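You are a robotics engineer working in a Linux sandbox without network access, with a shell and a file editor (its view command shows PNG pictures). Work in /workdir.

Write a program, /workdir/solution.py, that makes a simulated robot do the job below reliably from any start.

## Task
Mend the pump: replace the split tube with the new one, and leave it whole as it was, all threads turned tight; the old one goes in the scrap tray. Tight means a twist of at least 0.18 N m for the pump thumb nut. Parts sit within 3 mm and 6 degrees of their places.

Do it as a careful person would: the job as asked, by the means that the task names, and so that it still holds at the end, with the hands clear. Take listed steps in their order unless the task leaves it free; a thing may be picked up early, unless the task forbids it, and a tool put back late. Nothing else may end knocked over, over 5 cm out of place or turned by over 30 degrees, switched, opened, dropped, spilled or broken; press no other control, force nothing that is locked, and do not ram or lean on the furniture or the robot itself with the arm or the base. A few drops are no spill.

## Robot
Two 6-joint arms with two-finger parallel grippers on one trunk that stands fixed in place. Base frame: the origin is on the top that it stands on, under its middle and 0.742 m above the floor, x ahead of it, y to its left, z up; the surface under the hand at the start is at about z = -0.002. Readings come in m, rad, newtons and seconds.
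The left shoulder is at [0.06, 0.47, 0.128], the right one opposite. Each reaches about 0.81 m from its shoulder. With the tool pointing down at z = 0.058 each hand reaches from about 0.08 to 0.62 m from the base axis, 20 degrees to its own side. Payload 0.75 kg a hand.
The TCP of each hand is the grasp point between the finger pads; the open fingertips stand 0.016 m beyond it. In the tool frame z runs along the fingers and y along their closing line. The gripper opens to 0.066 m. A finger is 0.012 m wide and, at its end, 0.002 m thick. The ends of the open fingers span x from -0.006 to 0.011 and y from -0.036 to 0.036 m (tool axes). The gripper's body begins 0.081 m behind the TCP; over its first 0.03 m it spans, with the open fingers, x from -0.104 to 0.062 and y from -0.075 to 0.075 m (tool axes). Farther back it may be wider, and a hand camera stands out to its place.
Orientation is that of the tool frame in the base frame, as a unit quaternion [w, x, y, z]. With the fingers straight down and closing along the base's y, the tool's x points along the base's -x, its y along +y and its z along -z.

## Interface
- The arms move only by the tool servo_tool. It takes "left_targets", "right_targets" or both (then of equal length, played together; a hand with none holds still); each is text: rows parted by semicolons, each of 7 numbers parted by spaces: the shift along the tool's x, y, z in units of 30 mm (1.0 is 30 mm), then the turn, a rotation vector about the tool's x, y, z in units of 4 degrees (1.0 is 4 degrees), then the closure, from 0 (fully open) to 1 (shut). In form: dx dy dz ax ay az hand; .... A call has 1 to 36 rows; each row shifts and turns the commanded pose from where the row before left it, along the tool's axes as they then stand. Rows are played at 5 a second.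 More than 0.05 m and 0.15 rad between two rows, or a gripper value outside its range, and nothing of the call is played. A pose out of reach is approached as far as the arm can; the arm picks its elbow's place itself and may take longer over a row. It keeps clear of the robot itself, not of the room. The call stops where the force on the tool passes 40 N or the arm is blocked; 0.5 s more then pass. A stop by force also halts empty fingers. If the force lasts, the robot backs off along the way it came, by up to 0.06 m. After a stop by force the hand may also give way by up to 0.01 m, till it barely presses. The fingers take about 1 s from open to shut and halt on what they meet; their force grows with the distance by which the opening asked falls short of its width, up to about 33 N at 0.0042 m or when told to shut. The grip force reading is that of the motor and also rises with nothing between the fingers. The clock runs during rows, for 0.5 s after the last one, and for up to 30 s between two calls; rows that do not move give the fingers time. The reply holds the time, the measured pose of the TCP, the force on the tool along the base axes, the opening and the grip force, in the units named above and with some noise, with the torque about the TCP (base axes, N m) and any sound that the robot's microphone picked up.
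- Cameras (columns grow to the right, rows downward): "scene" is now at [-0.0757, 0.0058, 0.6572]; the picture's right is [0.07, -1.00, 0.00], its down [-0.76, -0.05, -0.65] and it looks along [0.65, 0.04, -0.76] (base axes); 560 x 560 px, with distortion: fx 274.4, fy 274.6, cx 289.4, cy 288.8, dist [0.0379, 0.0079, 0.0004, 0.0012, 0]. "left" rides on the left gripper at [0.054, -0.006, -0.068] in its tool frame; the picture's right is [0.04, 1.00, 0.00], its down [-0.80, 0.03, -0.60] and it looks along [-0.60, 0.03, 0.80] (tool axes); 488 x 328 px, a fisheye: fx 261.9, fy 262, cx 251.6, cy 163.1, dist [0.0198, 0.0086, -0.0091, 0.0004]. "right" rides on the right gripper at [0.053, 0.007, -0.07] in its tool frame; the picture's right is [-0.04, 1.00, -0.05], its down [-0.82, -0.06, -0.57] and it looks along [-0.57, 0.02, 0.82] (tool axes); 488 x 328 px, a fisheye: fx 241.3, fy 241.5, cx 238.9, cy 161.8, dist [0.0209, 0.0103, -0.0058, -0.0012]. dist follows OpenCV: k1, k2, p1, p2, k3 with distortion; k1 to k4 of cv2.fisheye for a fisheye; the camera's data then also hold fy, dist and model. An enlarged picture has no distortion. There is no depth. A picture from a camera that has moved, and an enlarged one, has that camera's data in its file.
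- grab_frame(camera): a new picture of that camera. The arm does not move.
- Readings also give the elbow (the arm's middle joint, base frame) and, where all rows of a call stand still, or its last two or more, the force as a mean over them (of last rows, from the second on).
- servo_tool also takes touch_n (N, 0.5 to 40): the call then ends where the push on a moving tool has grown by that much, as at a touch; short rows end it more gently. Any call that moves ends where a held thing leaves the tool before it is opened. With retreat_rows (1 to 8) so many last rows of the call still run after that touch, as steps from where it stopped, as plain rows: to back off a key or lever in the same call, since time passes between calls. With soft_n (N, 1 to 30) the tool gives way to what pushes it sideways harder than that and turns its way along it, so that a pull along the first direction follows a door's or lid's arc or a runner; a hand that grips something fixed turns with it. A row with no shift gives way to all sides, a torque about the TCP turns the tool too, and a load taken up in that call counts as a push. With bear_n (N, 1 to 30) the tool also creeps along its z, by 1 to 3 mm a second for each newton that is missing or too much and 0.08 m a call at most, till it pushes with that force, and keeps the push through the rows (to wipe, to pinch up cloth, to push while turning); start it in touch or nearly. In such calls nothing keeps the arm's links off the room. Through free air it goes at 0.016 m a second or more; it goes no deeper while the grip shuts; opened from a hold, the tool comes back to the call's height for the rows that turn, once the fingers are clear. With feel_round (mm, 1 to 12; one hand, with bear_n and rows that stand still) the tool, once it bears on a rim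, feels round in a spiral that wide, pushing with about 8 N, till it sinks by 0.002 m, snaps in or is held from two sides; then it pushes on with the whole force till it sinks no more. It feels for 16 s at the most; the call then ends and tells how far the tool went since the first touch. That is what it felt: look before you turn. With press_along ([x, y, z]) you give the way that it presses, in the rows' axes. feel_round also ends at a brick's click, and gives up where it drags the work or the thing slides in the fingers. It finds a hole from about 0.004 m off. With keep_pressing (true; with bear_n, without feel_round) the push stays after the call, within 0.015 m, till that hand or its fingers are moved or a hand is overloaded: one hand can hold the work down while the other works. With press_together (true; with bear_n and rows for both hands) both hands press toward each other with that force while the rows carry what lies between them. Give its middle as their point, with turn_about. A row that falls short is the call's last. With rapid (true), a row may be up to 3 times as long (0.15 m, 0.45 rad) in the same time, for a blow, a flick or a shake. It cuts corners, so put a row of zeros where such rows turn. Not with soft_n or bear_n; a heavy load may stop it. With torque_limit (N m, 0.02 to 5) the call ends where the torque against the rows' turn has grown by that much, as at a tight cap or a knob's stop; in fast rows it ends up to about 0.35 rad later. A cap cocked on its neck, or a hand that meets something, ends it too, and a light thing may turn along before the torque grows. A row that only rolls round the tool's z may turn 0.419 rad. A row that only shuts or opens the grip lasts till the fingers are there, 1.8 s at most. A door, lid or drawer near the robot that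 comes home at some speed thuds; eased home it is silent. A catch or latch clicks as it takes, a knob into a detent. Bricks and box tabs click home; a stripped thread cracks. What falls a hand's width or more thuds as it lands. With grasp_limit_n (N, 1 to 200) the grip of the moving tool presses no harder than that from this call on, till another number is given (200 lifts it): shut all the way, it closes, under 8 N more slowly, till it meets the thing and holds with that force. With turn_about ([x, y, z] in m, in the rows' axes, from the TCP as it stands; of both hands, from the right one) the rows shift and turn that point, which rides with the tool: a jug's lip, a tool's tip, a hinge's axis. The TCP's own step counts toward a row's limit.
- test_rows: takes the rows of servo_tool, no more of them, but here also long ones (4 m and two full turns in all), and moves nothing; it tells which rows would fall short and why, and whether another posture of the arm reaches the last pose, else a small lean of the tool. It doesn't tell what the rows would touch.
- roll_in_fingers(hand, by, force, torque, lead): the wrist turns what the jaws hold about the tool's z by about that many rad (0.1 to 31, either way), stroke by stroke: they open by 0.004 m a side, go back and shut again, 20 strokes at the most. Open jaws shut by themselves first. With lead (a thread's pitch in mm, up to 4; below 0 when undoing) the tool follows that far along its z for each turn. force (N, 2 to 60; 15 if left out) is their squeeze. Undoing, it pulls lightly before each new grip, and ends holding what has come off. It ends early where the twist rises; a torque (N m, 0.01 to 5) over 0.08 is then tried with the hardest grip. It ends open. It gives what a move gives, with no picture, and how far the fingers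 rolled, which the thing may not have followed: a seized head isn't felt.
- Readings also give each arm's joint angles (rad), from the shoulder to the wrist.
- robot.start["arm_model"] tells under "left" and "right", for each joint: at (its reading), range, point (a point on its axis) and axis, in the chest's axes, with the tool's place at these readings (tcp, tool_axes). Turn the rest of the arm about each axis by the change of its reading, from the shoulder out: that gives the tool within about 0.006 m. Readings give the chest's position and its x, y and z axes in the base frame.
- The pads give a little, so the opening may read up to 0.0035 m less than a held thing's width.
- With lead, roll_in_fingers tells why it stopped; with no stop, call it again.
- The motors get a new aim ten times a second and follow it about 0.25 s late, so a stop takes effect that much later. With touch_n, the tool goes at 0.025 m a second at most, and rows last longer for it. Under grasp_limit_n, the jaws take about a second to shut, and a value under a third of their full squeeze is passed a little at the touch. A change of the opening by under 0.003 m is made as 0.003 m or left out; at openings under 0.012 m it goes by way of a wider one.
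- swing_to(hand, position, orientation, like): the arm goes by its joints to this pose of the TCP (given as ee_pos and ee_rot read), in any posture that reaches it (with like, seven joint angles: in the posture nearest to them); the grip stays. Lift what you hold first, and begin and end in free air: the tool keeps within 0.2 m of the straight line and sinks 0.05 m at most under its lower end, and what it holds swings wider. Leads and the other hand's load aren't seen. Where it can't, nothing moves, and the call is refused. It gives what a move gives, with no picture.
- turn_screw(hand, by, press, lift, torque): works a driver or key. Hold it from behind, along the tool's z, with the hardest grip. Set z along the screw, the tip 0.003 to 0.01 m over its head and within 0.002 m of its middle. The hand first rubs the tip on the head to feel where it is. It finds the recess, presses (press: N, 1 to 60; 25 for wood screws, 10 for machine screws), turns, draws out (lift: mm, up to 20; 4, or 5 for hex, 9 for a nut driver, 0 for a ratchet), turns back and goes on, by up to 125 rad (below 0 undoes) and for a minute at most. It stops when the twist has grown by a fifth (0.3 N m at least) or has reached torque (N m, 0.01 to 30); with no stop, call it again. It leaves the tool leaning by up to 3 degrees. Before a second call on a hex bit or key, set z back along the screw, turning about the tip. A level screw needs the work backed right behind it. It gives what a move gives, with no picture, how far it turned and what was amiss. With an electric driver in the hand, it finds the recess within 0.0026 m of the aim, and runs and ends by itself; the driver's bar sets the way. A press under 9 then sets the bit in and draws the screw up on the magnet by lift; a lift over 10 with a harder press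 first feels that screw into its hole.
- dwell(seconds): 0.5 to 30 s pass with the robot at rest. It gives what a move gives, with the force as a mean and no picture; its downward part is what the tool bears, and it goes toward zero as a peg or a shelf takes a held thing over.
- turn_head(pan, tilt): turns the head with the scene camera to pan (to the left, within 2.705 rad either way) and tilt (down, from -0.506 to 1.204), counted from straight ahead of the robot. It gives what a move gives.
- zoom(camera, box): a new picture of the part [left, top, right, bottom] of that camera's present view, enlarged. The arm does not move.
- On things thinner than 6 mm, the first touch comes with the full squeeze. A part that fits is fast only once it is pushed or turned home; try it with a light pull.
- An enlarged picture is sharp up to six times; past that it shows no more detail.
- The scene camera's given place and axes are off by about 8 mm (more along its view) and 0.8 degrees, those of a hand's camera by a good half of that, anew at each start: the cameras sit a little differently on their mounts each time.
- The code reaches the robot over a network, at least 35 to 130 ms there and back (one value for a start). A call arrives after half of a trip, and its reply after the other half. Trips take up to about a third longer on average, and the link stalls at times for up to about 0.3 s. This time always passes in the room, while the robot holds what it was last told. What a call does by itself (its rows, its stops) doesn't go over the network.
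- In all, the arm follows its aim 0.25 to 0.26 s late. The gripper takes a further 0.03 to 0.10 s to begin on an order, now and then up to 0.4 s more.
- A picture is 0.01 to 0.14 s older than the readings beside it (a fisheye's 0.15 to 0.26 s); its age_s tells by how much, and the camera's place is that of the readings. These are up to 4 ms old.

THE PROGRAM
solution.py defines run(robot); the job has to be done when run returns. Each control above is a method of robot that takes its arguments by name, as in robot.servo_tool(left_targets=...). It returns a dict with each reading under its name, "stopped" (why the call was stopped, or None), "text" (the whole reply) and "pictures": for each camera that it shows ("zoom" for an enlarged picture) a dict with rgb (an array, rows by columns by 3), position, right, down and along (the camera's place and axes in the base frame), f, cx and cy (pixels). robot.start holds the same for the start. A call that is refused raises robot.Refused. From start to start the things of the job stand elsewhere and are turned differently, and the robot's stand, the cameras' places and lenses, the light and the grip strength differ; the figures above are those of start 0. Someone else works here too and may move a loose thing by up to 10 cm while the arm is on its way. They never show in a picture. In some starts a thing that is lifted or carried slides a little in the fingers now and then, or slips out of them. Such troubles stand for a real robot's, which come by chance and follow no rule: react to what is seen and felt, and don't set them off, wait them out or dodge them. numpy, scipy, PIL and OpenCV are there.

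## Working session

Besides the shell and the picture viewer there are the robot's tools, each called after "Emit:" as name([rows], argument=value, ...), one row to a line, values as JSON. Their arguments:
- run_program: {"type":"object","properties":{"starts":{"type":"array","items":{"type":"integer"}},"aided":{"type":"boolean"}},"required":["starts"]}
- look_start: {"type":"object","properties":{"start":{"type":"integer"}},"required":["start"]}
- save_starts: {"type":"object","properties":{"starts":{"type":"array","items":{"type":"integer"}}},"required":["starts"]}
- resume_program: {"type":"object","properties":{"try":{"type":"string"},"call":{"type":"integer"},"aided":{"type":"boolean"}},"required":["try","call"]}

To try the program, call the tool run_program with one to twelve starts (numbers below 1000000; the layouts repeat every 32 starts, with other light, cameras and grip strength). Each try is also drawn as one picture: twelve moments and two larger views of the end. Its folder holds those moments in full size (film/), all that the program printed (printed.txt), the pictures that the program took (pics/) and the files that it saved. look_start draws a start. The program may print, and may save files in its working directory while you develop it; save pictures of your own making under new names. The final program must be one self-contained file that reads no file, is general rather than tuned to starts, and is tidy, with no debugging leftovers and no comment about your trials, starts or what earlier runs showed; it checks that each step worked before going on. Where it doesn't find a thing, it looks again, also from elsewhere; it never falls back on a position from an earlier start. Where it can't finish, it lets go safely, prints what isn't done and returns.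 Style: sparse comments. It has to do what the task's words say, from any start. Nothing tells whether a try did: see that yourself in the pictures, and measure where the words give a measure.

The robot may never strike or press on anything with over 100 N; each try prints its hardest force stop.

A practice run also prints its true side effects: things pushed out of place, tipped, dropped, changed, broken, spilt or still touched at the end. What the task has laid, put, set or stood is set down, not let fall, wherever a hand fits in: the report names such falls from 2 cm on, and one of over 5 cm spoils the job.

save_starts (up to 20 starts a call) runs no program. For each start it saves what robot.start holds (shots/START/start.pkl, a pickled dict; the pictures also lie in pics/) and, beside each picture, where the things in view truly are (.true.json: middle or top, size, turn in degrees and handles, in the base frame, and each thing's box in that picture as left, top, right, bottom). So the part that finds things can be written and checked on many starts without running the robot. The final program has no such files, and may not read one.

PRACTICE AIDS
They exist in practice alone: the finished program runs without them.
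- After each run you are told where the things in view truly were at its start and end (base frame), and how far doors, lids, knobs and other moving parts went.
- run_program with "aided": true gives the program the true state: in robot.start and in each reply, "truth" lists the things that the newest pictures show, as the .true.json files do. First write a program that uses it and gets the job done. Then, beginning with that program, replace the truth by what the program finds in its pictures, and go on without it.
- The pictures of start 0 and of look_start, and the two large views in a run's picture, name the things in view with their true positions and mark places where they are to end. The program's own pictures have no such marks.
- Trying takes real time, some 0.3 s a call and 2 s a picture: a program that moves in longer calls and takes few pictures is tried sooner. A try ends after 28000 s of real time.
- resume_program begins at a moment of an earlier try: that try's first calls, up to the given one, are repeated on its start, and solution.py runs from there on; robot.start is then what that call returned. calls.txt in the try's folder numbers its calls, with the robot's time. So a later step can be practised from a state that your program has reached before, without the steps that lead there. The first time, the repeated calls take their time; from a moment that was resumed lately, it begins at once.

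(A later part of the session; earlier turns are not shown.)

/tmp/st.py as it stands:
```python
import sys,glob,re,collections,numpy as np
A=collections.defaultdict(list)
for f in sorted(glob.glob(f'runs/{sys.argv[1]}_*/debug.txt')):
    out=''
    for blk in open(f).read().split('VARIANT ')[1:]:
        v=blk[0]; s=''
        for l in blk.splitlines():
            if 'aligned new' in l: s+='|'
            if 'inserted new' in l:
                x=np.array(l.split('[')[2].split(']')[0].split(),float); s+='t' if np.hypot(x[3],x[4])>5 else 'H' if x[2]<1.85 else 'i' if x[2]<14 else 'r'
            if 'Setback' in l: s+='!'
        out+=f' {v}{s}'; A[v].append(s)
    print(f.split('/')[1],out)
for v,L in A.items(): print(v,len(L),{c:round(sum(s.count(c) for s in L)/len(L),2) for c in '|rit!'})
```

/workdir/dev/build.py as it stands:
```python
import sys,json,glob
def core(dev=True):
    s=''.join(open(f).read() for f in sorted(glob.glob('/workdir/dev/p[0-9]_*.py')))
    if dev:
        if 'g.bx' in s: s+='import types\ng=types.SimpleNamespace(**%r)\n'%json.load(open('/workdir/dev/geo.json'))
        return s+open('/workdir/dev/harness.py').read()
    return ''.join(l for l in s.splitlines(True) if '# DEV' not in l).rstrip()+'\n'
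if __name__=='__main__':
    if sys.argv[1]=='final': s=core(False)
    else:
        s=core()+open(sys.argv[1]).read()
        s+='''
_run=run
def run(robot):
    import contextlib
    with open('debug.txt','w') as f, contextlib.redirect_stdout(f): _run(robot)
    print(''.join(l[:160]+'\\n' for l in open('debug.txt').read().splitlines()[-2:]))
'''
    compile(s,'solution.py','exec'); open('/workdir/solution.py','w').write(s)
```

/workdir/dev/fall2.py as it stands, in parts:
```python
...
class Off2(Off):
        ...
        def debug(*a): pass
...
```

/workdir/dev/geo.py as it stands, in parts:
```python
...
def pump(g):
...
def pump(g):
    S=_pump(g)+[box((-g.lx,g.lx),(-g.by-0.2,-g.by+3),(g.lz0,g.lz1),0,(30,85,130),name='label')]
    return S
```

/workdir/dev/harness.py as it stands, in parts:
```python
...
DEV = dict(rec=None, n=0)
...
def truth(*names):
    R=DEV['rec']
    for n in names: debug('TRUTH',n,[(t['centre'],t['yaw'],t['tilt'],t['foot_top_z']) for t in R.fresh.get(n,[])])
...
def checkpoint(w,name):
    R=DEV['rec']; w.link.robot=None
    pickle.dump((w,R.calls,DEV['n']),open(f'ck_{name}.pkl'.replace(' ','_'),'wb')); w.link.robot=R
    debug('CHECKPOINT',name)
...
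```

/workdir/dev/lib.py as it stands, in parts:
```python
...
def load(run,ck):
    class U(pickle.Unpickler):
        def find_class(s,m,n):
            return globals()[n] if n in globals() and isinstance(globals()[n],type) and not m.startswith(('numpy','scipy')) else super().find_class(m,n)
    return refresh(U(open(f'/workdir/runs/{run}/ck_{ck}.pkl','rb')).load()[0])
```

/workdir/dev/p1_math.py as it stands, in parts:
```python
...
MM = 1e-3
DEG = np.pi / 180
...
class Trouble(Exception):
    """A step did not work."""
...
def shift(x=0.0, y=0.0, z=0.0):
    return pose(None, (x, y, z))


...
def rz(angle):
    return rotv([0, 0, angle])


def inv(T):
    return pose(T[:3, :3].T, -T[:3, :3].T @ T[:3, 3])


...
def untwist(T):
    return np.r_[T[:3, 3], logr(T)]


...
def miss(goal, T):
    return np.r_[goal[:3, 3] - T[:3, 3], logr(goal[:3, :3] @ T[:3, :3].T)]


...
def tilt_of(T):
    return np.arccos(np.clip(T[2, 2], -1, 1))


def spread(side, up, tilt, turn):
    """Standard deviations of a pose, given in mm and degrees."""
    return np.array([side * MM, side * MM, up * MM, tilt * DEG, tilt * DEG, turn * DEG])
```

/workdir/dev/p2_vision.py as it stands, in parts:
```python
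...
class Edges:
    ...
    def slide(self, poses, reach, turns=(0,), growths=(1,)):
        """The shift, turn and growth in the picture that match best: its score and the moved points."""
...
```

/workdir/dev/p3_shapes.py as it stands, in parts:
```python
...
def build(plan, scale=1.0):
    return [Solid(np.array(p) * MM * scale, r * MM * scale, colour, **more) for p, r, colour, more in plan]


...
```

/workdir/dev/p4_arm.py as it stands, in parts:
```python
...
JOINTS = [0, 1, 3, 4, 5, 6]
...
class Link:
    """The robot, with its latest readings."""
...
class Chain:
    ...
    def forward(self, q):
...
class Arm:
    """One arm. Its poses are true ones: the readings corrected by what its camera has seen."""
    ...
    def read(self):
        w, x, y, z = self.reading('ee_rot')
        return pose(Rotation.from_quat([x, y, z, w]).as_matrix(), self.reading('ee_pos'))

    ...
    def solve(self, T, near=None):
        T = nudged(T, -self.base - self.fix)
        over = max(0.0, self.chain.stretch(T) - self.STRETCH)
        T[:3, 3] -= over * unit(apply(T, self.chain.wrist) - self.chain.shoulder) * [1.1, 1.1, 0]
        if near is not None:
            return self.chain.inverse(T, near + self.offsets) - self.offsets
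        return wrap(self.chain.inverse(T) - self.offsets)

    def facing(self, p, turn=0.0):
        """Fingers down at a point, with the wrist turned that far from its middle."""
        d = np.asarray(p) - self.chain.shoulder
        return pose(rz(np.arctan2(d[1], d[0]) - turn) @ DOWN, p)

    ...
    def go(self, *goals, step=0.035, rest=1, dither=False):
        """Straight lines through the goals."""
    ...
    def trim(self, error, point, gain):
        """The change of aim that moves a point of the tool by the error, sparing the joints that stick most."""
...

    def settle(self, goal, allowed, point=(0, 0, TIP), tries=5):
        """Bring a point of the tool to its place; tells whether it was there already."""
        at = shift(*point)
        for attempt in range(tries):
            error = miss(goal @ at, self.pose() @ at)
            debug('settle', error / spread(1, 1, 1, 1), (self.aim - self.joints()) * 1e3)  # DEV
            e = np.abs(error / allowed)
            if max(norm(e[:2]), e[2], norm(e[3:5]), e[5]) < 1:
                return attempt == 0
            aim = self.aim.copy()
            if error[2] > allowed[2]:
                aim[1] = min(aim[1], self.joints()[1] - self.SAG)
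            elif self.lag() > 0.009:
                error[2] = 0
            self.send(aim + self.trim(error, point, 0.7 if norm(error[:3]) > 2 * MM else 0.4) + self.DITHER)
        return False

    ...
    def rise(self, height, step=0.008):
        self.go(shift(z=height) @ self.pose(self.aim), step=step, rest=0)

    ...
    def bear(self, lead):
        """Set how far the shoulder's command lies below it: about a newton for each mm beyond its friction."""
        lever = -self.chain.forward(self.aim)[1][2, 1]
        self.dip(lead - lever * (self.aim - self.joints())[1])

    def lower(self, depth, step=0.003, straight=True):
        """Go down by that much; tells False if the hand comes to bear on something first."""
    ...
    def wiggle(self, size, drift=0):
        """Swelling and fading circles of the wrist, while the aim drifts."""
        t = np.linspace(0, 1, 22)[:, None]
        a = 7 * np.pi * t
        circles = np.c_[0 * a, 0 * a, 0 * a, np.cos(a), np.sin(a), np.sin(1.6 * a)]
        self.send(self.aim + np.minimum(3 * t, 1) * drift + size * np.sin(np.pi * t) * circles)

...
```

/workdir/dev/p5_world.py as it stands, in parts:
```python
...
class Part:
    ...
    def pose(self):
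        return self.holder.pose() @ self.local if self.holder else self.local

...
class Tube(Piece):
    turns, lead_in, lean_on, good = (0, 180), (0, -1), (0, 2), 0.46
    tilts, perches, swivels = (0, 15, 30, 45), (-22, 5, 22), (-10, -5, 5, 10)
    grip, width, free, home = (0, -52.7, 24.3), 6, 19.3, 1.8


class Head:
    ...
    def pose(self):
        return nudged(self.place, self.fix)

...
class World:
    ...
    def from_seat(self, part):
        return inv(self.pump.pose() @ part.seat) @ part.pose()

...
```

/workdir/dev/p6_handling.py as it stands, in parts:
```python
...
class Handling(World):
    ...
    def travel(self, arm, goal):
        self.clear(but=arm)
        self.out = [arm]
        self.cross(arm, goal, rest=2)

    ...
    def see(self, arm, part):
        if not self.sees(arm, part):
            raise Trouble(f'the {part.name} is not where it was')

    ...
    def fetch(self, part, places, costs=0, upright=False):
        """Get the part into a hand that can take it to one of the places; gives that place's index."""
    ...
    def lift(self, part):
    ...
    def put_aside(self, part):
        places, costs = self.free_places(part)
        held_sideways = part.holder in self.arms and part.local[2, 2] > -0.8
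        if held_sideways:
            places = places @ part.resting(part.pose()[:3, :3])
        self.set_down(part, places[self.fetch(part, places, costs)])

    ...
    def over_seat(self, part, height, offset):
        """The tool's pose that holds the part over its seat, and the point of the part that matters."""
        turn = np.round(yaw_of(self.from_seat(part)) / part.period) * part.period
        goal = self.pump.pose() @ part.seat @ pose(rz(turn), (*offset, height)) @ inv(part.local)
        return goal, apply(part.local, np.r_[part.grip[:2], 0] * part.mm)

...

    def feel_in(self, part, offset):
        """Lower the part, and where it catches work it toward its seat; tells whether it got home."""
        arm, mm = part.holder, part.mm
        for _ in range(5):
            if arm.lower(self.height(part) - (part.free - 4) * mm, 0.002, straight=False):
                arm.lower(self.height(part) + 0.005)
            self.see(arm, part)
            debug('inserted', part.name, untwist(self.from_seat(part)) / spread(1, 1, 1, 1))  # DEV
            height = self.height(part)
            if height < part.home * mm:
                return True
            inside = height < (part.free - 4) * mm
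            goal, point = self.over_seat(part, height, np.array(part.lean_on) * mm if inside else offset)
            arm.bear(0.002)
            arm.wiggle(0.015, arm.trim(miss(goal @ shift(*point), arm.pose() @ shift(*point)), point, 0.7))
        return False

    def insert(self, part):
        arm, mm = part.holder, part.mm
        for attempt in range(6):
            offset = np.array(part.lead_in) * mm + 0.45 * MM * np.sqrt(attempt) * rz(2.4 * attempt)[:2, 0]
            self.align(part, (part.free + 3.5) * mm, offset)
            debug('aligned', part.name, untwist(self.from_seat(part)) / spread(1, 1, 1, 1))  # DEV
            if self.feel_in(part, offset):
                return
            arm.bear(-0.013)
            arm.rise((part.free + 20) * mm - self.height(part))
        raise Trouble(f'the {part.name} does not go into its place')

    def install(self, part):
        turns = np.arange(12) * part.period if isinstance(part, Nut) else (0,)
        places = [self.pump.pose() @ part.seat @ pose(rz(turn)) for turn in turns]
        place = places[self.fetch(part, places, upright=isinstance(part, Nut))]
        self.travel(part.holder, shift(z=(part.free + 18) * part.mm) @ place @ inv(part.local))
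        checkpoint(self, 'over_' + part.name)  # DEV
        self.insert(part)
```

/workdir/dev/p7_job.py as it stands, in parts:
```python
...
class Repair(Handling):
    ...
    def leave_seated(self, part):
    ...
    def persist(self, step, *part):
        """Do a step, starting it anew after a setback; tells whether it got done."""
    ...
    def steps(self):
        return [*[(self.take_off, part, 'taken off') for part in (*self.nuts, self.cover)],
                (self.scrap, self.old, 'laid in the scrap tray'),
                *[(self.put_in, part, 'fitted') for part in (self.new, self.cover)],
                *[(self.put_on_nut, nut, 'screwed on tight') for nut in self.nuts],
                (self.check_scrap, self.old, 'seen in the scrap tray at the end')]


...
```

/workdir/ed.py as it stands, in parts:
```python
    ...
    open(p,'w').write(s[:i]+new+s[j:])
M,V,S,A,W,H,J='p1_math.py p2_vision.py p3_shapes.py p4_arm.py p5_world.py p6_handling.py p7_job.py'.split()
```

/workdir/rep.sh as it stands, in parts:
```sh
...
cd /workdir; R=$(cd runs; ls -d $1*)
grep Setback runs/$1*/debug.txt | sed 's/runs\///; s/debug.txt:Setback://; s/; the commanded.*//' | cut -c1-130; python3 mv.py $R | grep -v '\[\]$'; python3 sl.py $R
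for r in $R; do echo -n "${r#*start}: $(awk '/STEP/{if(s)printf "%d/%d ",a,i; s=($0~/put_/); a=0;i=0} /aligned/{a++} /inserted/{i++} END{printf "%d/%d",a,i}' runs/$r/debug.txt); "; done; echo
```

```bash
cd /workdir && python3 - <<'E'
import pickle,numpy as np,glob
np.set_printoptions(precision=2,suppress=True,linewidth=160)
s=pickle.load(open('shots/0/start.pkl','rb')); print(s['arm_model']['left']['range'],s['arm_model']['right']['range'])
for r in ['048_start136','048_start173','035_start192','035_start205','035_start200']:
    L=pickle.load(open(f'runs/{r}/log.pkl','rb'))
    for side in('left','right'):
        q=np.array([x[2][side+'_joint angles'] for x in L if side+'_joint angles' in x[2]]); print(r,side,q.min(0),q.max(0))
    del L
E
grep -E 'plan|inserted|aligned' runs/048_start136/debug.txt | awk -F'[][ ]' '$2>560 && $2<680' | cut -c1-120; sed -n '/^class Chain/,/def forward/p;/def send/,/for first/p' dev/p4_arm.py
```

```text
[[-3.05433, 3.05433], [-1.81514, 1.22173], [0.0, 0.0], [0.03491, 3.10669], [-3.05433, 3.05433], [-1.8326, 2.19911], [-3.05433, 3.05433]] [[-3.05433, 3.05433], [-1.81514, 1.22173], [0.0, 0.0], [0.03491, 3.10669], [-3.05433, 3.05433], [-1.8326, 2.19911], [-3.05433, 3.05433]]
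048_start136 left [ 0.55 -0.61  0.    0.36 -0.08  0.83 -2.85] [1.34 0.96 0.   2.46 0.02 2.16 2.86]
048_start136 right [ 0.52 -0.37  0.    0.67 -0.14  0.82 -2.85] [1.43 0.89 0.   2.23 0.3  1.94 2.86]
048_start173 left [ 0.56 -0.36  0.    0.49 -0.2   0.9  -2.85] [1.34 0.98 0.   2.   0.01 2.2  2.85]
048_start173 right [ 0.52 -0.37  0.    0.65 -0.    1.   -2.85] [1.15 0.78 0.   2.05 0.04 1.79 2.86]
035_start192 left [ 0.53 -0.38  0.    0.96  0.    0.89 -2.86] [1.38 0.64 0.   2.14 0.06 1.69 2.85]
035_start192 right [ 0.56 -0.37  0.    0.85 -0.12  0.95 -2.86] [1.27 0.66 0.   1.99 0.01 1.76 2.86]
035_start205 left [ 0.56 -0.37  0.    1.06 -0.02  0.88 -2.85] [1.34 0.57 0.   2.03 0.01 1.68 2.86]
035_start205 right [ 0.52 -0.38  0.    0.64 -0.01  0.92 -2.85] [1.14 0.76 0.   2.11 0.13 1.88 2.85]
035_start200 left [ 0.55 -0.37  0.    0.77 -0.03  0.81 -2.86] [1.29 0.47 0.   2.18 0.01 1.93 2.86]
035_start200 right [ 0.54 -0.37  0.    0.7  -0.15  0.82 -2.87] [1.44 0.88 0.   2.23 0.31 1.85 2.85]
[561 832s] aligned new tube [ 0.  -1.5 23.2  0.2  0.1 -0.1]
[574 842s] inserted new tube [ 0.9 -1.3  9.9 -0.3  1.3 -0.3] lead [ -1.1  -1.8  39.7   8.  -34.3 -11.4] [[0.248, -0.016]
[579 850s] inserted new tube [ 1.  -1.2  9.7 -0.2  0.8 -0.4] lead [ -6.9   9.   40.9   4.9 -36.7  -9.1] [[0.248, -0.016]
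[584 858s] inserted new tube [ 1.1 -0.8  9.5 -0.4  0.4 -0.4] lead [-12.5   9.3  41.2   2.2 -38.3 -12. ] [[0.248, -0.016]
[590 868s] inserted new tube [0.6 0.6 0.2 0.2 0.3 0.2] lead [-14.6   4.1  28.9   0.9 -25.  -11.5] [[0.249, -0.016]]
[619 918s] aligned new tube [ 0.1  0.1 25.5  0.8 -1.3  0.2]
[628 925s] inserted new tube [ 1.4 -1.6 18.1 -2.1 -6.7  0.7] lead [ -3.6 -24.7  71.8   8.7 -42.6  -9.2] [[0.248, -0.015]
[660 959s] plan new tube left cost 0.939 grasp 0 to [246.8 -13.7  66.1]
class Chain:
    def __init__(self, model, chest):
        self.at = np.array(model['at'])[JOINTS]
        self.point = np.array(model['point'])[JOINTS] + chest
        self.axis = unit(np.array(model['axis'])[JOINTS])
        axes = Rotation.from_matrix(np.array(model['tool_axes']).T).as_matrix()
        self.home = pose(axes, np.array(model['tcp']) + chest)
        self.shoulder, self.lengths = self.point[1], norm(np.diff(self.point[[1, 2, 4]], axis=0))
        self.wrist = apply(inv(self.home), self.point[4])
        self.sense = np.sign(self.axis[5] @ axes[:, 2])
        self.axis[5], self.point[5] = self.sense * axes[:, 2], self.home[:3, 3]

    def forward(self, q):
    def send(self, aims, **options):
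        """Play joint aims as rows of tool steps; tells whether a limit of torque ended them."""
        steps, q = [], self.aim
        for aim in aims:
            d = untwist(inv(self.chain.forward(q)[0]) @ self.chain.forward(aim)[0])
            angle = max(norm(d[3:]), abs(aim[5] - q[5]))
            count = int(max(norm(d[:3]) / 0.045, angle / (0.14 if (aim - q)[:5].any() else 0.41))) + 1
            steps += [q + (aim - q) * (k + 1) / count for k in range(count)]
            q = aim
        for first in range(0, len(steps), 36):
```

```bash
cd /workdir && python3 - <<'E'
def sub(p,old,new):
    p='/workdir/dev/'+p; s=open(p).read(); assert s.count(old)==1,(p,old); open(p,'w').write(s.replace(old,new))
sub('p4_arm.py',"""        self.point = np.array(model['point'])[JOINTS] + chest
""","""        self.limits = (np.array(model['range'])[JOINTS] + [0.04, -0.04]).T
        self.point = np.array(model['point'])[JOINTS] + chest
""")
sub('p4_arm.py',"        for aim in aims:\n            d = untwist","        for aim in np.clip(aims, *self.chain.limits):\n            d = untwist")
s=open('/workdir/dev/p6_handling.py').read(); i=s.index('    def feel_in')
s=s[:i]+'''    def feel_in(self, part, offset):
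        """Lower the part, and where it catches work it toward its seat; tells whether it got home."""
        arm, mm, catches = part.holder, part.mm, []
        while True:
            if arm.lower(self.height(part) - (part.free - 4) * mm, 0.002, straight=False):
                arm.lower(self.height(part) + 0.005)
            self.see(arm, part)
            debug('inserted', part.name, untwist(self.from_seat(part)) / spread(1, 1, 1, 1), [t['centre'][:2] for t in DEV['rec'].truth.get('detergent pump', [])])  # DEV
            height = self.height(part)
            if height < part.home * mm:
                return True
            inside = height < (part.free - 4) * mm
            if tilt_of(self.from_seat(part)) > 5 * DEG or catches.count(inside) == 4 + inside:
                return False
            catches.append(inside)
            goal, point = self.over_seat(part, height, (0, 0) if inside else offset)
            arm.bear(0.002)
            drift = arm.trim(miss(goal @ shift(*point), arm.pose() @ shift(*point)), point, 0.7)
            if inside:
                drift += arm.slide(self.pump.pose()[:3, :2] @ part.lean_on * mm)
            arm.wiggle(0.015, drift)

    def install(self, part):
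        turns = np.arange(12) * part.period if isinstance(part, Nut) else (0,)
        for attempt in range(6):
            places = [self.pump.pose() @ part.seat @ pose(rz(turn)) for turn in turns]
            place = places[self.fetch(part, places, upright=isinstance(part, Nut))]
            arm, mm = part.holder, part.mm
            self.travel(arm, shift(z=(part.free + 18) * mm) @ place @ inv(part.local))
            checkpoint(self, 'over_' + part.name)  # DEV
            offset = np.array(part.lead_in) * mm + 0.45 * MM * np.sqrt(attempt) * rz(2.4 * attempt)[:2, 0]
            self.align(part, (part.free + 3.5) * mm, offset)
            debug('aligned', part.name, untwist(self.from_seat(part)) / spread(1, 1, 1, 1))  # DEV
            unstrained = arm.pose(arm.aim)
            if self.feel_in(part, offset):
                return
            arm.go(shift(z=arm.height() - unstrained[2, 3]) @ unstrained, dither=True)
            arm.bear(-0.013)
            arm.rise((part.free + 20) * mm - self.height(part))
        raise Trouble(f'the {part.name} does not go into its place')


'''
open('/workdir/dev/p6_handling.py','w').write(s)
sub('p4_arm.py',"    def settle(self",'''    def slide(self, way):
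        """The change of aim that shifts the tool a little without turning it."""
        return np.linalg.lstsq(self.chain.forward(self.aim + self.offsets)[1], np.r_[way, 0, 0, 0], rcond=0.01)[0]

    def settle(self''')
sub('p5_world.py',"(0, -1), (0, 2), 0.46","(0, -1), (0, 2.5), 0.46")
E
grep -n "self.insert\|\.insert(" dev/p*.py
cat > dev/t19.py <<'E'
def trial(R):
    w=Repair(R); ok=w.persist(w.survey); debug('scale',w.scale)
    for k,(step,part,_) in enumerate(w.steps()[:4]):
        if ok: debug('STEP',step.__name__,part.name); ok=w.persist(step,part); checkpoint(w,f's{k+1}')
    align=Handling.align; S=dict(bias=0)
    def align2(s,p,h,o):
        b,S['bias']=S['bias'],0
        align(s,p,h,o+[b*MM,0])
    Handling.align=align2
    def cycle(p):
        if p.holder is w.pump: w.put_aside(p)
        w.install(p)
        arm=p.holder; debug('HOME')
        if n in(2,5): return w.leave_seated(p)
        w.lift(p); arm.rise(.03); arm.go(shift(0,arm.sign*.08)@arm.pose(arm.aim))
    for n,b in enumerate((0,0,3,0,-3,0)):
        S['bias']=b; debug('VARIANT','X' if b else 'N')
        ok=ok and w.persist(cycle,w.new)
    w.persist(w.let_go); debug('ALL DONE' if ok else 'GAVE UP')
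E
python3 - <<'E'
import sys,pickle; sys.path.insert(0,'/workdir/dev'); import build,types
exec(build.core())
s=pickle.load(open('/workdir/shots/0/start.pkl','rb'))
a=Arm(Link(types.SimpleNamespace(start=s)),'left')
for p in ([.3,0,.1],[.12,0,.1],[.33,-.06,.1]):
    a.aim=a.solve(a.facing(p)); print(np.linalg.svd(a.chain.forward(a.aim)[1])[1].round(3).tolist(), (miss(a.pose(a.aim+a.slide([.0025,0,0])),a.pose(a.aim))*1e3))
print(4+(np.float64(1)<2), [np.True_].count(np.float64(1)<2))
E
python3 dev/build.py dev/t19.py
```

```text
dev/p2_vision.py:219:        stages.insert(0, (16, 3.0))
[1.818, 1.467, 1.021, 0.384, 0.35, 0.097] [ 2.5  0.  -0.   0.  -0.  -0. ]
[1.812, 1.478, 0.989, 0.351, 0.314, 0.133] [ 2.5  0.  -0.   0.  -0.   0. ]
[1.82, 1.493, 0.996, 0.41, 0.382, 0.042] [ 2.5  0.  -0.   0.  -0.  -0. ]
5 1
```

Emit:
run_program(starts=[1021,1040,173,136,77,198,1029,1034,1038,1046], aided=true)

```text
start 1021: the program ran to its end; ended at 893 s after 659 calls; force stops 0; side effects: none; picture: runs/049_start1021/film.png
truly, at the start (base frame, m): pump rotor middle [0.201, -0.043, 0.069], turned -77.0 degrees; new tube middle [0.214, 0.155, 0.024], turned -14.0 degrees; pump cover middle [0.197, -0.044, 0.089], turned -77.0 degrees; pump thumb nut middle [0.185, 0.006, 0.091], turned -154.0 degrees; pump thumb nut middle [0.209, -0.095, 0.091], turned 6.0 degrees; split tube middle [0.181, -0.048, 0.075], turned -77.0 degrees; scrap tray top [0.248, -0.289, 0.013], turned 98.0 degrees; detergent pump leaflet middle [0.493, -0.1, 0.131], turned -76.0 degrees; scrap tray middle [0.248, -0.289, 0.022], turned 98.0 degrees; detergent pump middle [0.197, -0.044, 0.054], turned -77.0 degrees; detergent pump board middle [0.215, -0.04, 0.009],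 turned -77.0 degrees
truly, at the end (base frame, m): pump rotor middle [0.202, -0.046, 0.069], turned -78.0 degrees; new tube middle [0.181, -0.052, 0.075], turned -77.0 degrees; pump cover middle [0.056, -0.18, 0.008], turned -76.0 degrees; pump thumb nut middle [0.174, 0.053, 0.016], turned -2.0 degrees; pump thumb nut middle [0.221, -0.168, 0.016], turned -136.0 degrees; split tube middle [0.252, -0.29, 0.028], turned -172.0 degrees; scrap tray top [0.249, -0.291, 0.013], turned 98.0 degrees; scrap tray middle [0.249, -0.291, 0.022], turned 98.0 degrees; detergent pump leaflet middle [0.493, -0.1, 0.131], turned -76.0 degrees; detergent pump middle [0.198, -0.047, 0.054], turned -77.0 degrees; detergent pump board middle [0.215, -0.043, 0.009], turned -77.0 degrees
[659 893s] ALL DONE
[659 893s] real time 1359 cpu 54

start 1040: the program ran to its end; ended at 1105 s after 824 calls; force stops 0; side effects: none; picture: runs/049_start1040/film.png
truly, at the start (base frame, m): pump rotor middle [0.177, -0.004, 0.071], turned -80.0 degrees; new tube middle [0.197, 0.193, 0.025], turned 57.0 degrees; pump cover middle [0.172, -0.005, 0.091], turned -80.0 degrees; pump thumb nut middle [0.163, 0.047, 0.093], turned -80.0 degrees; pump thumb nut middle [0.181, -0.058, 0.093], turned -80.0 degrees; split tube middle [0.156, -0.008, 0.078], turned -80.0 degrees; scrap tray top [0.226, -0.266, 0.014], turned 102.0 degrees; detergent pump leaflet middle [0.46, -0.04, 0.131], turned -78.0 degrees; detergent pump middle [0.172, -0.005, 0.056], turned -80.0 degrees; detergent pump board middle [0.191, -0.002, 0.01], turned -80.0 degrees; scrap tray middle [0.226, -0.266, 0.023], turned 102.0 degrees
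truly, at the end (base frame, m): pump rotor middle [0.18, -0.008, 0.071], turned -82.0 degrees; new tube middle [0.16, -0.011, 0.078], turned -80.0 degrees; pump cover middle [0.035, -0.178, 0.009], turned -80.0 degrees; pump thumb nut middle [0.141, 0.112, 0.017], turned 10.0 degrees; pump thumb nut middle [0.2, -0.121, 0.017], turned 100.0 degrees; split tube middle [0.235, -0.26, 0.029], turned -79.0 degrees; scrap tray top [0.229, -0.268, 0.014], turned 102.0 degrees; scrap tray middle [0.229, -0.268, 0.023], turned 102.0 degrees; detergent pump leaflet middle [0.46, -0.04, 0.131], turned -78.0 degrees; detergent pump middle [0.176, -0.008, 0.056], turned -80.0 degrees; detergent pump board middle [0.194, -0.004, 0.01], turned -80.0 degrees
[824 1104s] ALL DONE
[824 1104s] real time 1803 cpu 70

start 173: the program ran to its end; ended at 877 s after 618 calls; force stops 0; side effects: none; picture: runs/049_start173/film.png
truly, at the start (base frame, m): pump rotor middle [0.327, 0.041, 0.069], turned -87.0 degrees; new tube middle [0.416, 0.202, 0.021], turned 2.0 degrees; pump cover middle [0.322, 0.041, 0.09], turned -87.0 degrees; pump thumb nut middle [0.319, 0.096, 0.092], turned -87.0 degrees; pump thumb nut middle [0.325, -0.015, 0.092], turned -87.0 degrees; split tube middle [0.304, 0.04, 0.076], turned -87.0 degrees; scrap tray top [0.324, -0.222, 0.01], turned 88.0 degrees; detergent pump middle [0.322, 0.041, 0.053], turned -87.0 degrees; scrap tray middle [0.324, -0.222, 0.018], turned 88.0 degrees; detergent pump board middle [0.342, 0.042, 0.006], turned -87.0 degrees; detergent pump leaflet middle [0.606, 0.022, 0.126], turned -83.0 degrees
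truly, at the end (base frame, m): pump rotor middle [0.327, 0.04, 0.069], turned -87.0 degrees; new tube middle [0.305, 0.038, 0.076], turned -87.0 degrees; pump cover middle [0.14, 0.117, 0.004], turned -87.0 degrees; pump thumb nut middle [0.304, 0.16, 0.013], turned -57.0 degrees; pump thumb nut middle [0.33, -0.073, 0.013], turned 3.0 degrees; split tube middle [0.327, -0.217, 0.025], turned -93.0 degrees; scrap tray top [0.324, -0.222, 0.01], turned 88.0 degrees; scrap tray middle [0.324, -0.222, 0.018], turned 88.0 degrees; detergent pump middle [0.323, 0.04, 0.053], turned -87.0 degrees; detergent pump board middle [0.342, 0.041, 0.006], turned -87.0 degrees
[618 877s] ALL DONE
[618 877s] real time 1307 cpu 52

start 136: the program ran to its end; ended at 922 s after 628 calls; force stops 0; side effects: none; picture: runs/049_start136/film.png
truly, at the start (base frame, m): pump rotor middle [0.252, -0.014, 0.071], turned -76.0 degrees; new tube middle [0.215, 0.101, 0.024], turned 115.0 degrees; pump cover middle [0.248, -0.016, 0.092], turned -76.0 degrees; pump thumb nut middle [0.235, 0.038, 0.095], turned 78.0 degrees; pump thumb nut middle [0.261, -0.069, 0.096], turned 140.0 degrees; split tube middle [0.231, -0.02, 0.078], turned -76.0 degrees; scrap tray top [0.32, -0.274, 0.012], turned 99.0 degrees; detergent pump middle [0.248, -0.015, 0.055], turned -76.0 degrees; scrap tray middle [0.32, -0.274, 0.021], turned 99.0 degrees; detergent pump board middle [0.267, -0.011, 0.008], turned -76.0 degrees; detergent pump leaflet middle [0.54, -0.026, 0.129], turned -76.0 degrees
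truly, at the end (base frame, m): pump rotor middle [0.254, -0.015, 0.071], turned -65.0 degrees; new tube middle [0.233, -0.021, 0.078], turned -76.0 degrees; pump cover middle [0.101, -0.165, 0.007], turned -76.0 degrees; pump thumb nut middle [0.175, 0.175, 0.016], turned -167.0 degrees; pump thumb nut middle [0.25, -0.149, 0.016], turned -60.0 degrees; split tube middle [0.325, -0.272, 0.028], turned -171.0 degrees; scrap tray top [0.321, -0.275, 0.012], turned 99.0 degrees; scrap tray middle [0.321, -0.275, 0.021], turned 99.0 degrees; detergent pump middle [0.249, -0.017, 0.055], turned -76.0 degrees; detergent pump board middle [0.268, -0.012, 0.008], turned -76.0 degrees; detergent pump leaflet middle [0.54, -0.026, 0.129], turned -76.0 degrees
[628 922s] ALL DONE
[628 922s] real time 1388 cpu 61

start 77: the program ran to its end; ended at 958 s after 650 calls; force stops 0; side effects: none; picture: runs/049_start77/film.png
truly, at the start (base frame, m): pump rotor middle [0.327, 0.041, 0.069], turned -87.0 degrees; new tube middle [0.416, 0.202, 0.021], turned 2.0 degrees; pump cover middle [0.322, 0.041, 0.09], turned -87.0 degrees; pump thumb nut middle [0.319, 0.096, 0.092], turned -87.0 degrees; pump thumb nut middle [0.325, -0.015, 0.092], turned -87.0 degrees; split tube middle [0.304, 0.04, 0.076], turned -87.0 degrees; scrap tray top [0.324, -0.222, 0.01], turned 88.0 degrees; scrap tray middle [0.324, -0.222, 0.018], turned 88.0 degrees; detergent pump middle [0.322, 0.041, 0.053], turned -87.0 degrees; detergent pump board middle [0.342, 0.042, 0.006], turned -87.0 degrees; detergent pump leaflet middle [0.606, 0.022, 0.126], turned -83.0 degrees
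truly, at the end (base frame, m): pump rotor middle [0.328, 0.04, 0.069], turned -87.0 degrees; new tube middle [0.306, 0.038, 0.076], turned -87.0 degrees; pump cover middle [0.141, 0.116, 0.004], turned -87.0 degrees; pump thumb nut middle [0.274, 0.159, 0.013], turned -42.0 degrees; pump thumb nut middle [0.299, -0.076, 0.013], turned 19.0 degrees; split tube middle [0.328, -0.221, 0.025], turned -92.0 degrees; scrap tray top [0.325, -0.222, 0.01], turned 88.0 degrees; scrap tray middle [0.325, -0.222, 0.018], turned 88.0 degrees; detergent pump middle [0.323, 0.039, 0.053], turned -87.0 degrees; detergent pump board middle [0.342, 0.041, 0.006], turned -87.0 degrees
[650 958s] ALL DONE
[650 958s] real time 1424 cpu 55

start 198: the program ran to its end; ended at 936 s after 670 calls; force stops 0; side effects: none; picture: runs/049_start198/film.png
truly, at the start (base frame, m): pump rotor middle [0.222, -0.003, 0.07], turned -85.0 degrees; new tube middle [0.201, 0.223, 0.025], turned -61.0 degrees; pump cover middle [0.217, -0.003, 0.09], turned -85.0 degrees; pump thumb nut middle [0.213, 0.049, 0.092], turned -85.0 degrees; pump thumb nut middle [0.222, -0.056, 0.092], turned -85.0 degrees; split tube middle [0.201, -0.005, 0.077], turned -85.0 degrees; scrap tray top [0.248, -0.248, 0.013], turned 95.0 degrees; scrap tray middle [0.248, -0.248, 0.022], turned 95.0 degrees; detergent pump middle [0.218, -0.003, 0.055], turned -85.0 degrees; detergent pump leaflet middle [0.512, -0.057, 0.131], turned -86.0 degrees; detergent pump board middle [0.237, -0.002, 0.009], turned -85.0 degrees
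truly, at the end (base frame, m): pump rotor middle [0.223, -0.005, 0.07], turned -99.0 degrees; new tube middle [0.202, -0.006, 0.077], turned -85.0 degrees; pump cover middle [0.064, -0.178, 0.008], turned -84.0 degrees; pump thumb nut middle [0.213, 0.1, 0.017], turned 21.0 degrees; pump thumb nut middle [0.212, -0.118, 0.017], turned 21.0 degrees; split tube middle [0.252, -0.244, 0.029], turned -85.0 degrees; scrap tray top [0.249, -0.248, 0.013], turned 95.0 degrees; scrap tray middle [0.249, -0.248, 0.022], turned 95.0 degrees; detergent pump middle [0.218, -0.004, 0.055], turned -85.0 degrees; detergent pump leaflet middle [0.512, -0.057, 0.131], turned -86.0 degrees; detergent pump board middle [0.237, -0.002, 0.009], turned -85.0 degrees
[670 936s] ALL DONE
[670 936s] real time 1417 cpu 60

start 1029: the program ran to its end; ended at 918 s after 651 calls; force stops 0; side effects: none; picture: runs/049_start1029/film.png
truly, at the start (base frame, m): pump rotor middle [0.329, -0.031, 0.064], turned -81.0 degrees; new tube middle [0.28, 0.175, 0.019], turned 22.0 degrees; pump cover middle [0.325, -0.032, 0.084], turned -81.0 degrees; pump thumb nut middle [0.316, 0.02, 0.086], turned 43.0 degrees; pump thumb nut middle [0.334, -0.083, 0.087], turned 62.0 degrees; split tube middle [0.308, -0.034, 0.071], turned -81.0 degrees; scrap tray top [0.378, -0.26, 0.008], turned -163.0 degrees; detergent pump middle [0.325, -0.031, 0.049], turned -81.0 degrees; scrap tray middle [0.378, -0.26, 0.017], turned -163.0 degrees; detergent pump board middle [0.343, -0.028, 0.004], turned -81.0 degrees; detergent pump leaflet middle [0.59, 0.075, 0.126], turned -80.0 degrees
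truly, at the end (base frame, m): pump rotor middle [0.33, -0.03, 0.064], turned -81.0 degrees; new tube middle [0.309, -0.033, 0.071], turned -80.0 degrees; pump cover middle [0.174, -0.104, 0.003], turned -79.0 degrees; pump thumb nut middle [0.365, 0.089, 0.011], turned 70.0 degrees; pump thumb nut middle [0.279, -0.148, 0.011], turned -155.0 degrees; split tube middle [0.383, -0.258, 0.023], turned -163.0 degrees; scrap tray top [0.379, -0.26, 0.008], turned -163.0 degrees; scrap tray middle [0.379, -0.26, 0.017], turned -163.0 degrees; detergent pump middle [0.326, -0.031, 0.049], turned -81.0 degrees; detergent pump board middle [0.344, -0.028, 0.004], turned -81.0 degrees; detergent pump leaflet middle [0.59, 0.075, 0.126], turned -80.0 degrees
[651 918s] ALL DONE
[651 918s] real time 1368 cpu 54

start 1034: the program ran to its end; ended at 877 s after 593 calls; force stops 0; side effects: none; picture: runs/049_start1034/film.png
truly, at the start (base frame, m): pump rotor middle [0.296, -0.089, 0.066], turned -99.0 degrees; new tube middle [0.36, 0.061, 0.022], turned 164.0 degrees; pump cover middle [0.292, -0.088, 0.086], turned -99.0 degrees; pump thumb nut middle [0.301, -0.037, 0.088], turned -99.0 degrees; pump thumb nut middle [0.284, -0.14, 0.088], turned -99.0 degrees; split tube middle [0.276, -0.086, 0.073], turned -99.0 degrees; scrap tray top [0.268, -0.317, 0.011], turned 75.0 degrees; detergent pump middle [0.292, -0.088, 0.051], turned -99.0 degrees; detergent pump board middle [0.31, -0.091, 0.007], turned -99.0 degrees; scrap tray middle [0.268, -0.317, 0.019], turned 75.0 degrees; detergent pump leaflet middle [0.581, -0.057, 0.128], turned -100.0 degrees
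truly, at the end (base frame, m): pump rotor middle [0.301, -0.083, 0.066], turned -100.0 degrees; new tube middle [0.28, -0.079, 0.073], turned -100.0 degrees; pump cover middle [0.106, -0.222, 0.005], turned -98.0 degrees; pump thumb nut middle [0.15, -0.116, 0.002], turned 81.0 degrees; pump thumb nut middle [0.259, -0.184, 0.014], turned 67.0 degrees; split tube middle [0.28, -0.309, 0.026], turned -105.0 degrees; scrap tray top [0.272, -0.31, 0.011], turned 74.0 degrees; scrap tray middle [0.272, -0.31, 0.019], turned 74.0 degrees; detergent pump middle [0.296, -0.082, 0.051], turned -100.0 degrees; detergent pump board middle [0.314, -0.086, 0.007], turned -100.0 degrees; detergent pump leaflet middle [0.581, -0.057, 0.128], turned -100.0 degrees
[593 877s] ALL DONE
[593 877s] real time 1323 cpu 55

start 1038: the program ran to its end; ended at 898 s after 592 calls; force stops 0; side effects: none; picture: runs/049_start1038/film.png
truly, at the start (base frame, m): pump rotor middle [0.313, -0.04, 0.065], turned -80.0 degrees; new tube middle [0.275, 0.179, 0.019], turned 157.0 degrees; pump cover middle [0.308, -0.041, 0.086], turned -80.0 degrees; pump thumb nut middle [0.299, 0.013, 0.089], turned 150.0 degrees; pump thumb nut middle [0.318, -0.094, 0.088], turned -80.0 degrees; split tube middle [0.291, -0.043, 0.072], turned -80.0 degrees; scrap tray top [0.37, -0.292, 0.007], turned 109.0 degrees; detergent pump middle [0.308, -0.04, 0.05], turned -80.0 degrees; scrap tray middle [0.37, -0.292, 0.016], turned 109.0 degrees; detergent pump board middle [0.327, -0.037, 0.003], turned -80.0 degrees; detergent pump leaflet middle [0.568, 0.018, 0.124], turned -79.0 degrees
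truly, at the end (base frame, m): pump rotor middle [0.313, -0.04, 0.065], turned -80.0 degrees; new tube middle [0.291, -0.043, 0.072], turned -80.0 degrees; pump cover middle [0.149, -0.117, 0.002], turned -79.0 degrees; pump thumb nut middle [0.295, 0.074, 0.01], turned -140.0 degrees; pump thumb nut middle [0.297, -0.162, 0.01], turned 70.0 degrees; split tube middle [0.374, -0.29, 0.023], turned -161.0 degrees; scrap tray top [0.37, -0.292, 0.007], turned 109.0 degrees; scrap tray middle [0.37, -0.292, 0.016], turned 109.0 degrees; detergent pump middle [0.309, -0.041, 0.05], turned -80.0 degrees; detergent pump board middle [0.328, -0.037, 0.003], turned -80.0 degrees
[592 898s] ALL DONE
[592 898s] real time 1318 cpu 50

start 1046: the program ran to its end; ended at 1059 s after 710 calls; force stops 0; side effects: none; picture: runs/049_start1046/film.png
truly, at the start (base frame, m): pump rotor middle [0.194, -0.042, 0.073], turned -78.0 degrees; new tube middle [0.22, 0.136, 0.026], turned 34.0 degrees; pump cover middle [0.189, -0.043, 0.094], turned -78.0 degrees; pump thumb nut middle [0.178, 0.01, 0.096], turned -78.0 degrees; pump thumb nut middle [0.201, -0.097, 0.098], turned -49.0 degrees; split tube middle [0.172, -0.047, 0.08], turned -78.0 degrees; scrap tray top [0.234, -0.293, 0.014], turned 100.0 degrees; detergent pump leaflet middle [0.458, 0.038, 0.131], turned -78.0 degrees; detergent pump middle [0.189, -0.043, 0.057], turned -78.0 degrees; detergent pump board middle [0.208, -0.039, 0.01], turned -78.0 degrees; scrap tray middle [0.234, -0.293, 0.022], turned 100.0 degrees
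truly, at the end (base frame, m): pump rotor middle [0.195, -0.043, 0.073], turned -79.0 degrees; new tube middle [0.174, -0.048, 0.08], turned -78.0 degrees; pump cover middle [0.044, -0.179, 0.008], turned -77.0 degrees; pump thumb nut middle [0.118, 0.147, 0.017], turned -3.0 degrees; pump thumb nut middle [0.239, -0.164, 0.017], turned 148.0 degrees; split tube middle [0.241, -0.292, 0.03], turned -169.0 degrees; scrap tray top [0.235, -0.294, 0.014], turned 100.0 degrees; scrap tray middle [0.235, -0.294, 0.022], turned 100.0 degrees; detergent pump middle [0.19, -0.044, 0.057], turned -78.0 degrees; detergent pump board middle [0.209, -0.04, 0.01], turned -78.0 degrees; detergent pump leaflet middle [0.458, 0.038, 0.131], turned -78.0 degrees
[710 1059s] ALL DONE
[710 1059s] real time 1648 cpu 76
```

```bash
cd /workdir && python3 /tmp/st.py 049; grep Setback runs/049*/debug.txt | sed 's/runs\///; s/debug.txt:Setback://' | cut -c1-140
```

```text
049_start1021  N|rH N!|iH X|rriiH N|rrrH X|rrriiiH N|H
049_start1029  N|iiH N|rrriH X|rriH N|H X|rrrriH N|rt|H
049_start1034  N|riiH N|riH X|rrrriiH N|rH X|iiiH N|riiH
049_start1038  N|H N|rH X|rrH N|rrrriiH X|rrrriH N|H
049_start1040  N|riiiH N!|riiiiiH X|rt!|iiiH N|riiiiiH X|riiiiii|H N|iiiiH
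049_start1046  N|rH N|riiiiH X|rt!|riiiiiH N|riiiiiH X|rt|iH N|iiiH
049_start136  N|H N|H X|rt|H N|riiiiH X|riiiH N|iiiiH
049_start173  N|H N|iiH X|rrrrH N|iiH X|rrriiiH N|H
049_start198  N|iH N|iiiH X|rrH N|riiH X|t|iH N|rt|iiH
049_start77  N|H N|iiH X|rrrrH N|riiH X|rrriiiH N|riiH
N 40 {'|': 1.05, 'r': 0.7, 'i': 1.65, 't': 0.05, '!': 0.05}
X 20 {'|': 1.3, 'r': 2.2, 'i': 1.9, 't': 0.25, '!': 0.1}
049_start1021/ the new tube cannot get there in this grasp.
049_start1040/ the new tube cannot get there in this grasp.
049_start1040/ the new tube cannot get there in this grasp.
049_start1046/ the new tube cannot get there in this grasp.
```

```bash
cd /workdir && for s in 1040 1046; do grep -E '(aligned|inserted) new tube' runs/049_start$s/debug.txt | sed 's/new tube//; s/  */ /g; s/inserted/i/; s/aligned/AL/; s/ [0-9]*s\]/]/' | cut -c1-80 | sed -n 6,32p; echo; done; grep -E '(aligned|inserted) new tube' runs/049_start1034/debug.txt | sed 's/new tube//; s/  */ /g; s/inserted/i/; s/aligned/AL/; s/ [0-9]*s\]/]/' | awk '{print $1,$2,$(NF-1),$NF}' | tr '\n' ' '
```

```text
[297] i [ 0.4 0.6 0.2 -0.2 0.1 -0.1] [[0.173, -0.006]]
[351] AL [-0.3 -1. 22. -0.1 -0.3 0.2]
[360] i [ 0.9 -1. 18.3 0. -0.2 0.1] [[0.173, -0.005]]
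[370] i [-0.6 -3.2 9.3 0.1 0.4 0.1] [[0.172, -0.006]]
[375] i [ 1.9 -2.8 8.7 0.2 -0.1 -0.3] [[0.172, -0.006]]
[380] i [-0.6 -2.3 9.2 0.2 0.7 0. ] [[0.173, -0.006]]
[385] i [ 1.8 -2.1 8.9 0.1 -0.1 -0.3] [[0.173, -0.006]]
[390] i [-0.3 -0.7 9.2 0.1 -0. -0.1] [[0.173, -0.006]]
[397] i [ 0.3 0.5 0.4 0. -0.2 -0.6] [[0.173, -0.006]]
[419] AL [ 3.1 -1. 24.1 0.8 -0.3 0. ]
[429] i [ 3.7 -1. 18.5 0.7 0.1 -0.2] [[0.173, -0.005]]
[439] i [ 4.4 -0.1 14.6 0.7 -6.4 -0. ] [[0.173, -0.005]]
[499] AL [-0.4 -1.2 24.1 -0.8 -0. 0.1]
[514] i [ 0.9 -1. 8.7 -1.2 0.2 -0.1] [[0.171, -0.002]]
[519] i [ 1. -1. 8.2 -1.6 0.1 -0.3] [[0.171, -0.003]]
[524] i [ 0.9 -0.7 7.8 -1.8 -0. -0.2] [[0.171, -0.003]]
[533] i [ 0.7 0.8 -0. -0. 0.1 -0. ] [[0.172, -0.003]]
[585] AL [-0.2 -1.4 20.9 -1. -0.8 0.2]
[595] i [ 1.6 -1.3 17.3 -0.7 -1.1 0.1] [[0.172, -0.002]]
[603] i [-0.4 -4.6 9.7 0.3 -1.1 0.1] [[0.172, -0.002]]
[610] i [-0.4 -4.9 10.4 0.3 -1.2 0.2] [[0.172, -0.003]]
[617] i [-0.3 -3.9 10.6 0.8 -0.1 -0.1] [[0.172, -0.003]]
[623] i [-0.4 -1.9 9.3 0.1 -0.1 0.1] [[0.172, -0.003]]
[629] i [ 0.4 -0.9 9.4 0.2 -0.1 -0.6] [[0.173, -0.003]]
[637] i [ 0.4 0.5 0.1 0.2 -0.4 -0.6] [[0.173, -0.003]]
[657] AL [-2.7 -1.1 22.7 -0.8 -0.5 0.2]
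[666] i [-2.3 -1.4 18.6 -0.2 -0.4 -0.2] [[0.174, -0.002]]

[328] i [ 0.9 -4.2 10.2 -0.1 1.4 -0.4] [[0.189, -0.043]]
[333] i [ 1.2 -3.6 10.2 0.2 -0.8 -0.5] [[0.189, -0.044]]
[338] i [ 1.2 -3.3 9.9 0. -0.2 -0.6] [[0.189, -0.044]]
[343] i [ 1.2 -2.6 9.4 -0.3 -0.2 -0.5] [[0.19, -0.044]]
[349] i [-0.6 0.6 0.6 0.1 0.2 -0.5] [[0.19, -0.044]]
[371] AL [ 3. -0.6 24.4 0.5 0.7 0.1]
[377] i [ 4.5 -1.1 20.7 0.4 1.3 -0. ] [[0.19, -0.043]]
[382] i [ 4.8 -0.6 15.1 0.4 -7. 0.1] [[0.19, -0.043]]
[434] AL [-0.1 -1.2 24.4 0.1 -0.2 -0. ]
[446] i [-0.7 -1.2 19.6 0.1 0.5 0. ] [[0.19, -0.043]]
[452] i [ 0.6 -2. 10.5 0.1 1.2 -0. ] [[0.189, -0.043]]
[457] i [ 1.1 -1.8 10.4 0.2 0.9 -0.5] [[0.189, -0.044]]
[462] i [ 1. -1.7 10. 0.1 0.4 -0.4] [[0.189, -0.044]]
[467] i [ 1.1 -1.4 9.8 -0.1 0. -0.4] [[0.19, -0.044]]
[472] i [ 1. -0.8 9.6 -0.3 0.1 -0.4] [[0.19, -0.044]]
[478] i [-0.1 0.8 0.1 -0.1 -0. -0.1] [[0.19, -0.044]]
[530] AL [ 0.1 -1.5 22.1 0.1 0.8 0. ]
[538] i [-1.9 -1.3 18.6 0.2 1.7 -0. ] [[0.19, -0.044]]
[543] i [ 0.5 -5. 11.3 0.1 3.3 -0.3] [[0.19, -0.044]]
[548] i [ 1.1 -4.5 10.2 0.2 0.5 -0.6] [[0.19, -0.044]]
[553] i [ 1.1 -3.7 9.8 0. 0.1 -0.4] [[0.19, -0.044]]
[558] i [ 0.2 -2. 9.7 0. -0.4 -0.8] [[0.19, -0.044]]
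[563] i [-0.6 -0.9 10. 0.2 -0.4 0. ] [[0.19, -0.044]]
[568] i [-0.1 0.6 0.4 -0. -0.2 -0.6] [[0.19, -0.044]]
[597] AL [-3.9 -1.1 26.3 1.1 2. -0.1]
[605] i [-1.8 -1.3 19.7 1.4 2.2 0. ] [[0.19, -0.043]]
[610] i [-1.7 -1.3 17.2 1.3 5.2 0.1] [[0.19, -0.043]]

[258] AL -0.2 -0.1] [262] i [[0.293, -0.089]] [271] i [[0.293, -0.089]] [276] i [[0.293, -0.089]] [283] i [[0.293, -0.089]] [299] AL -0.3 -0.1] [307] i [[0.293, -0.089]] [315] i [[0.292, -0.089]] [322] i [[0.293, -0.089]] [343] AL 0.5 -0.2] [347] i [[0.293, -0.089]] [353] i [[0.293, -0.089]] [358] i [[0.293, -0.089]] [363] i [[0.293, -0.089]] [371] i [[0.293, -0.088]] [376] i [[0.293, -0.089]] [381] i [[0.293, -0.089]] [443] AL 0.6 0.1] [451] i [[0.293, -0.089]] [462] i [[0.293, -0.089]] [491] AL 0. ] [509] i [[0.294, -0.086]] [516] i [[0.294, -0.086]] [522] i [[0.295, -0.084]] [528] i [[0.296, -0.083]] [553] AL 0.7 0.2] [559] i [[0.295, -0.083]] [572] i [[0.295, -0.083]] [577] i [[0.295, -0.082]] [586] i [[0.296, -0.082]] 
```

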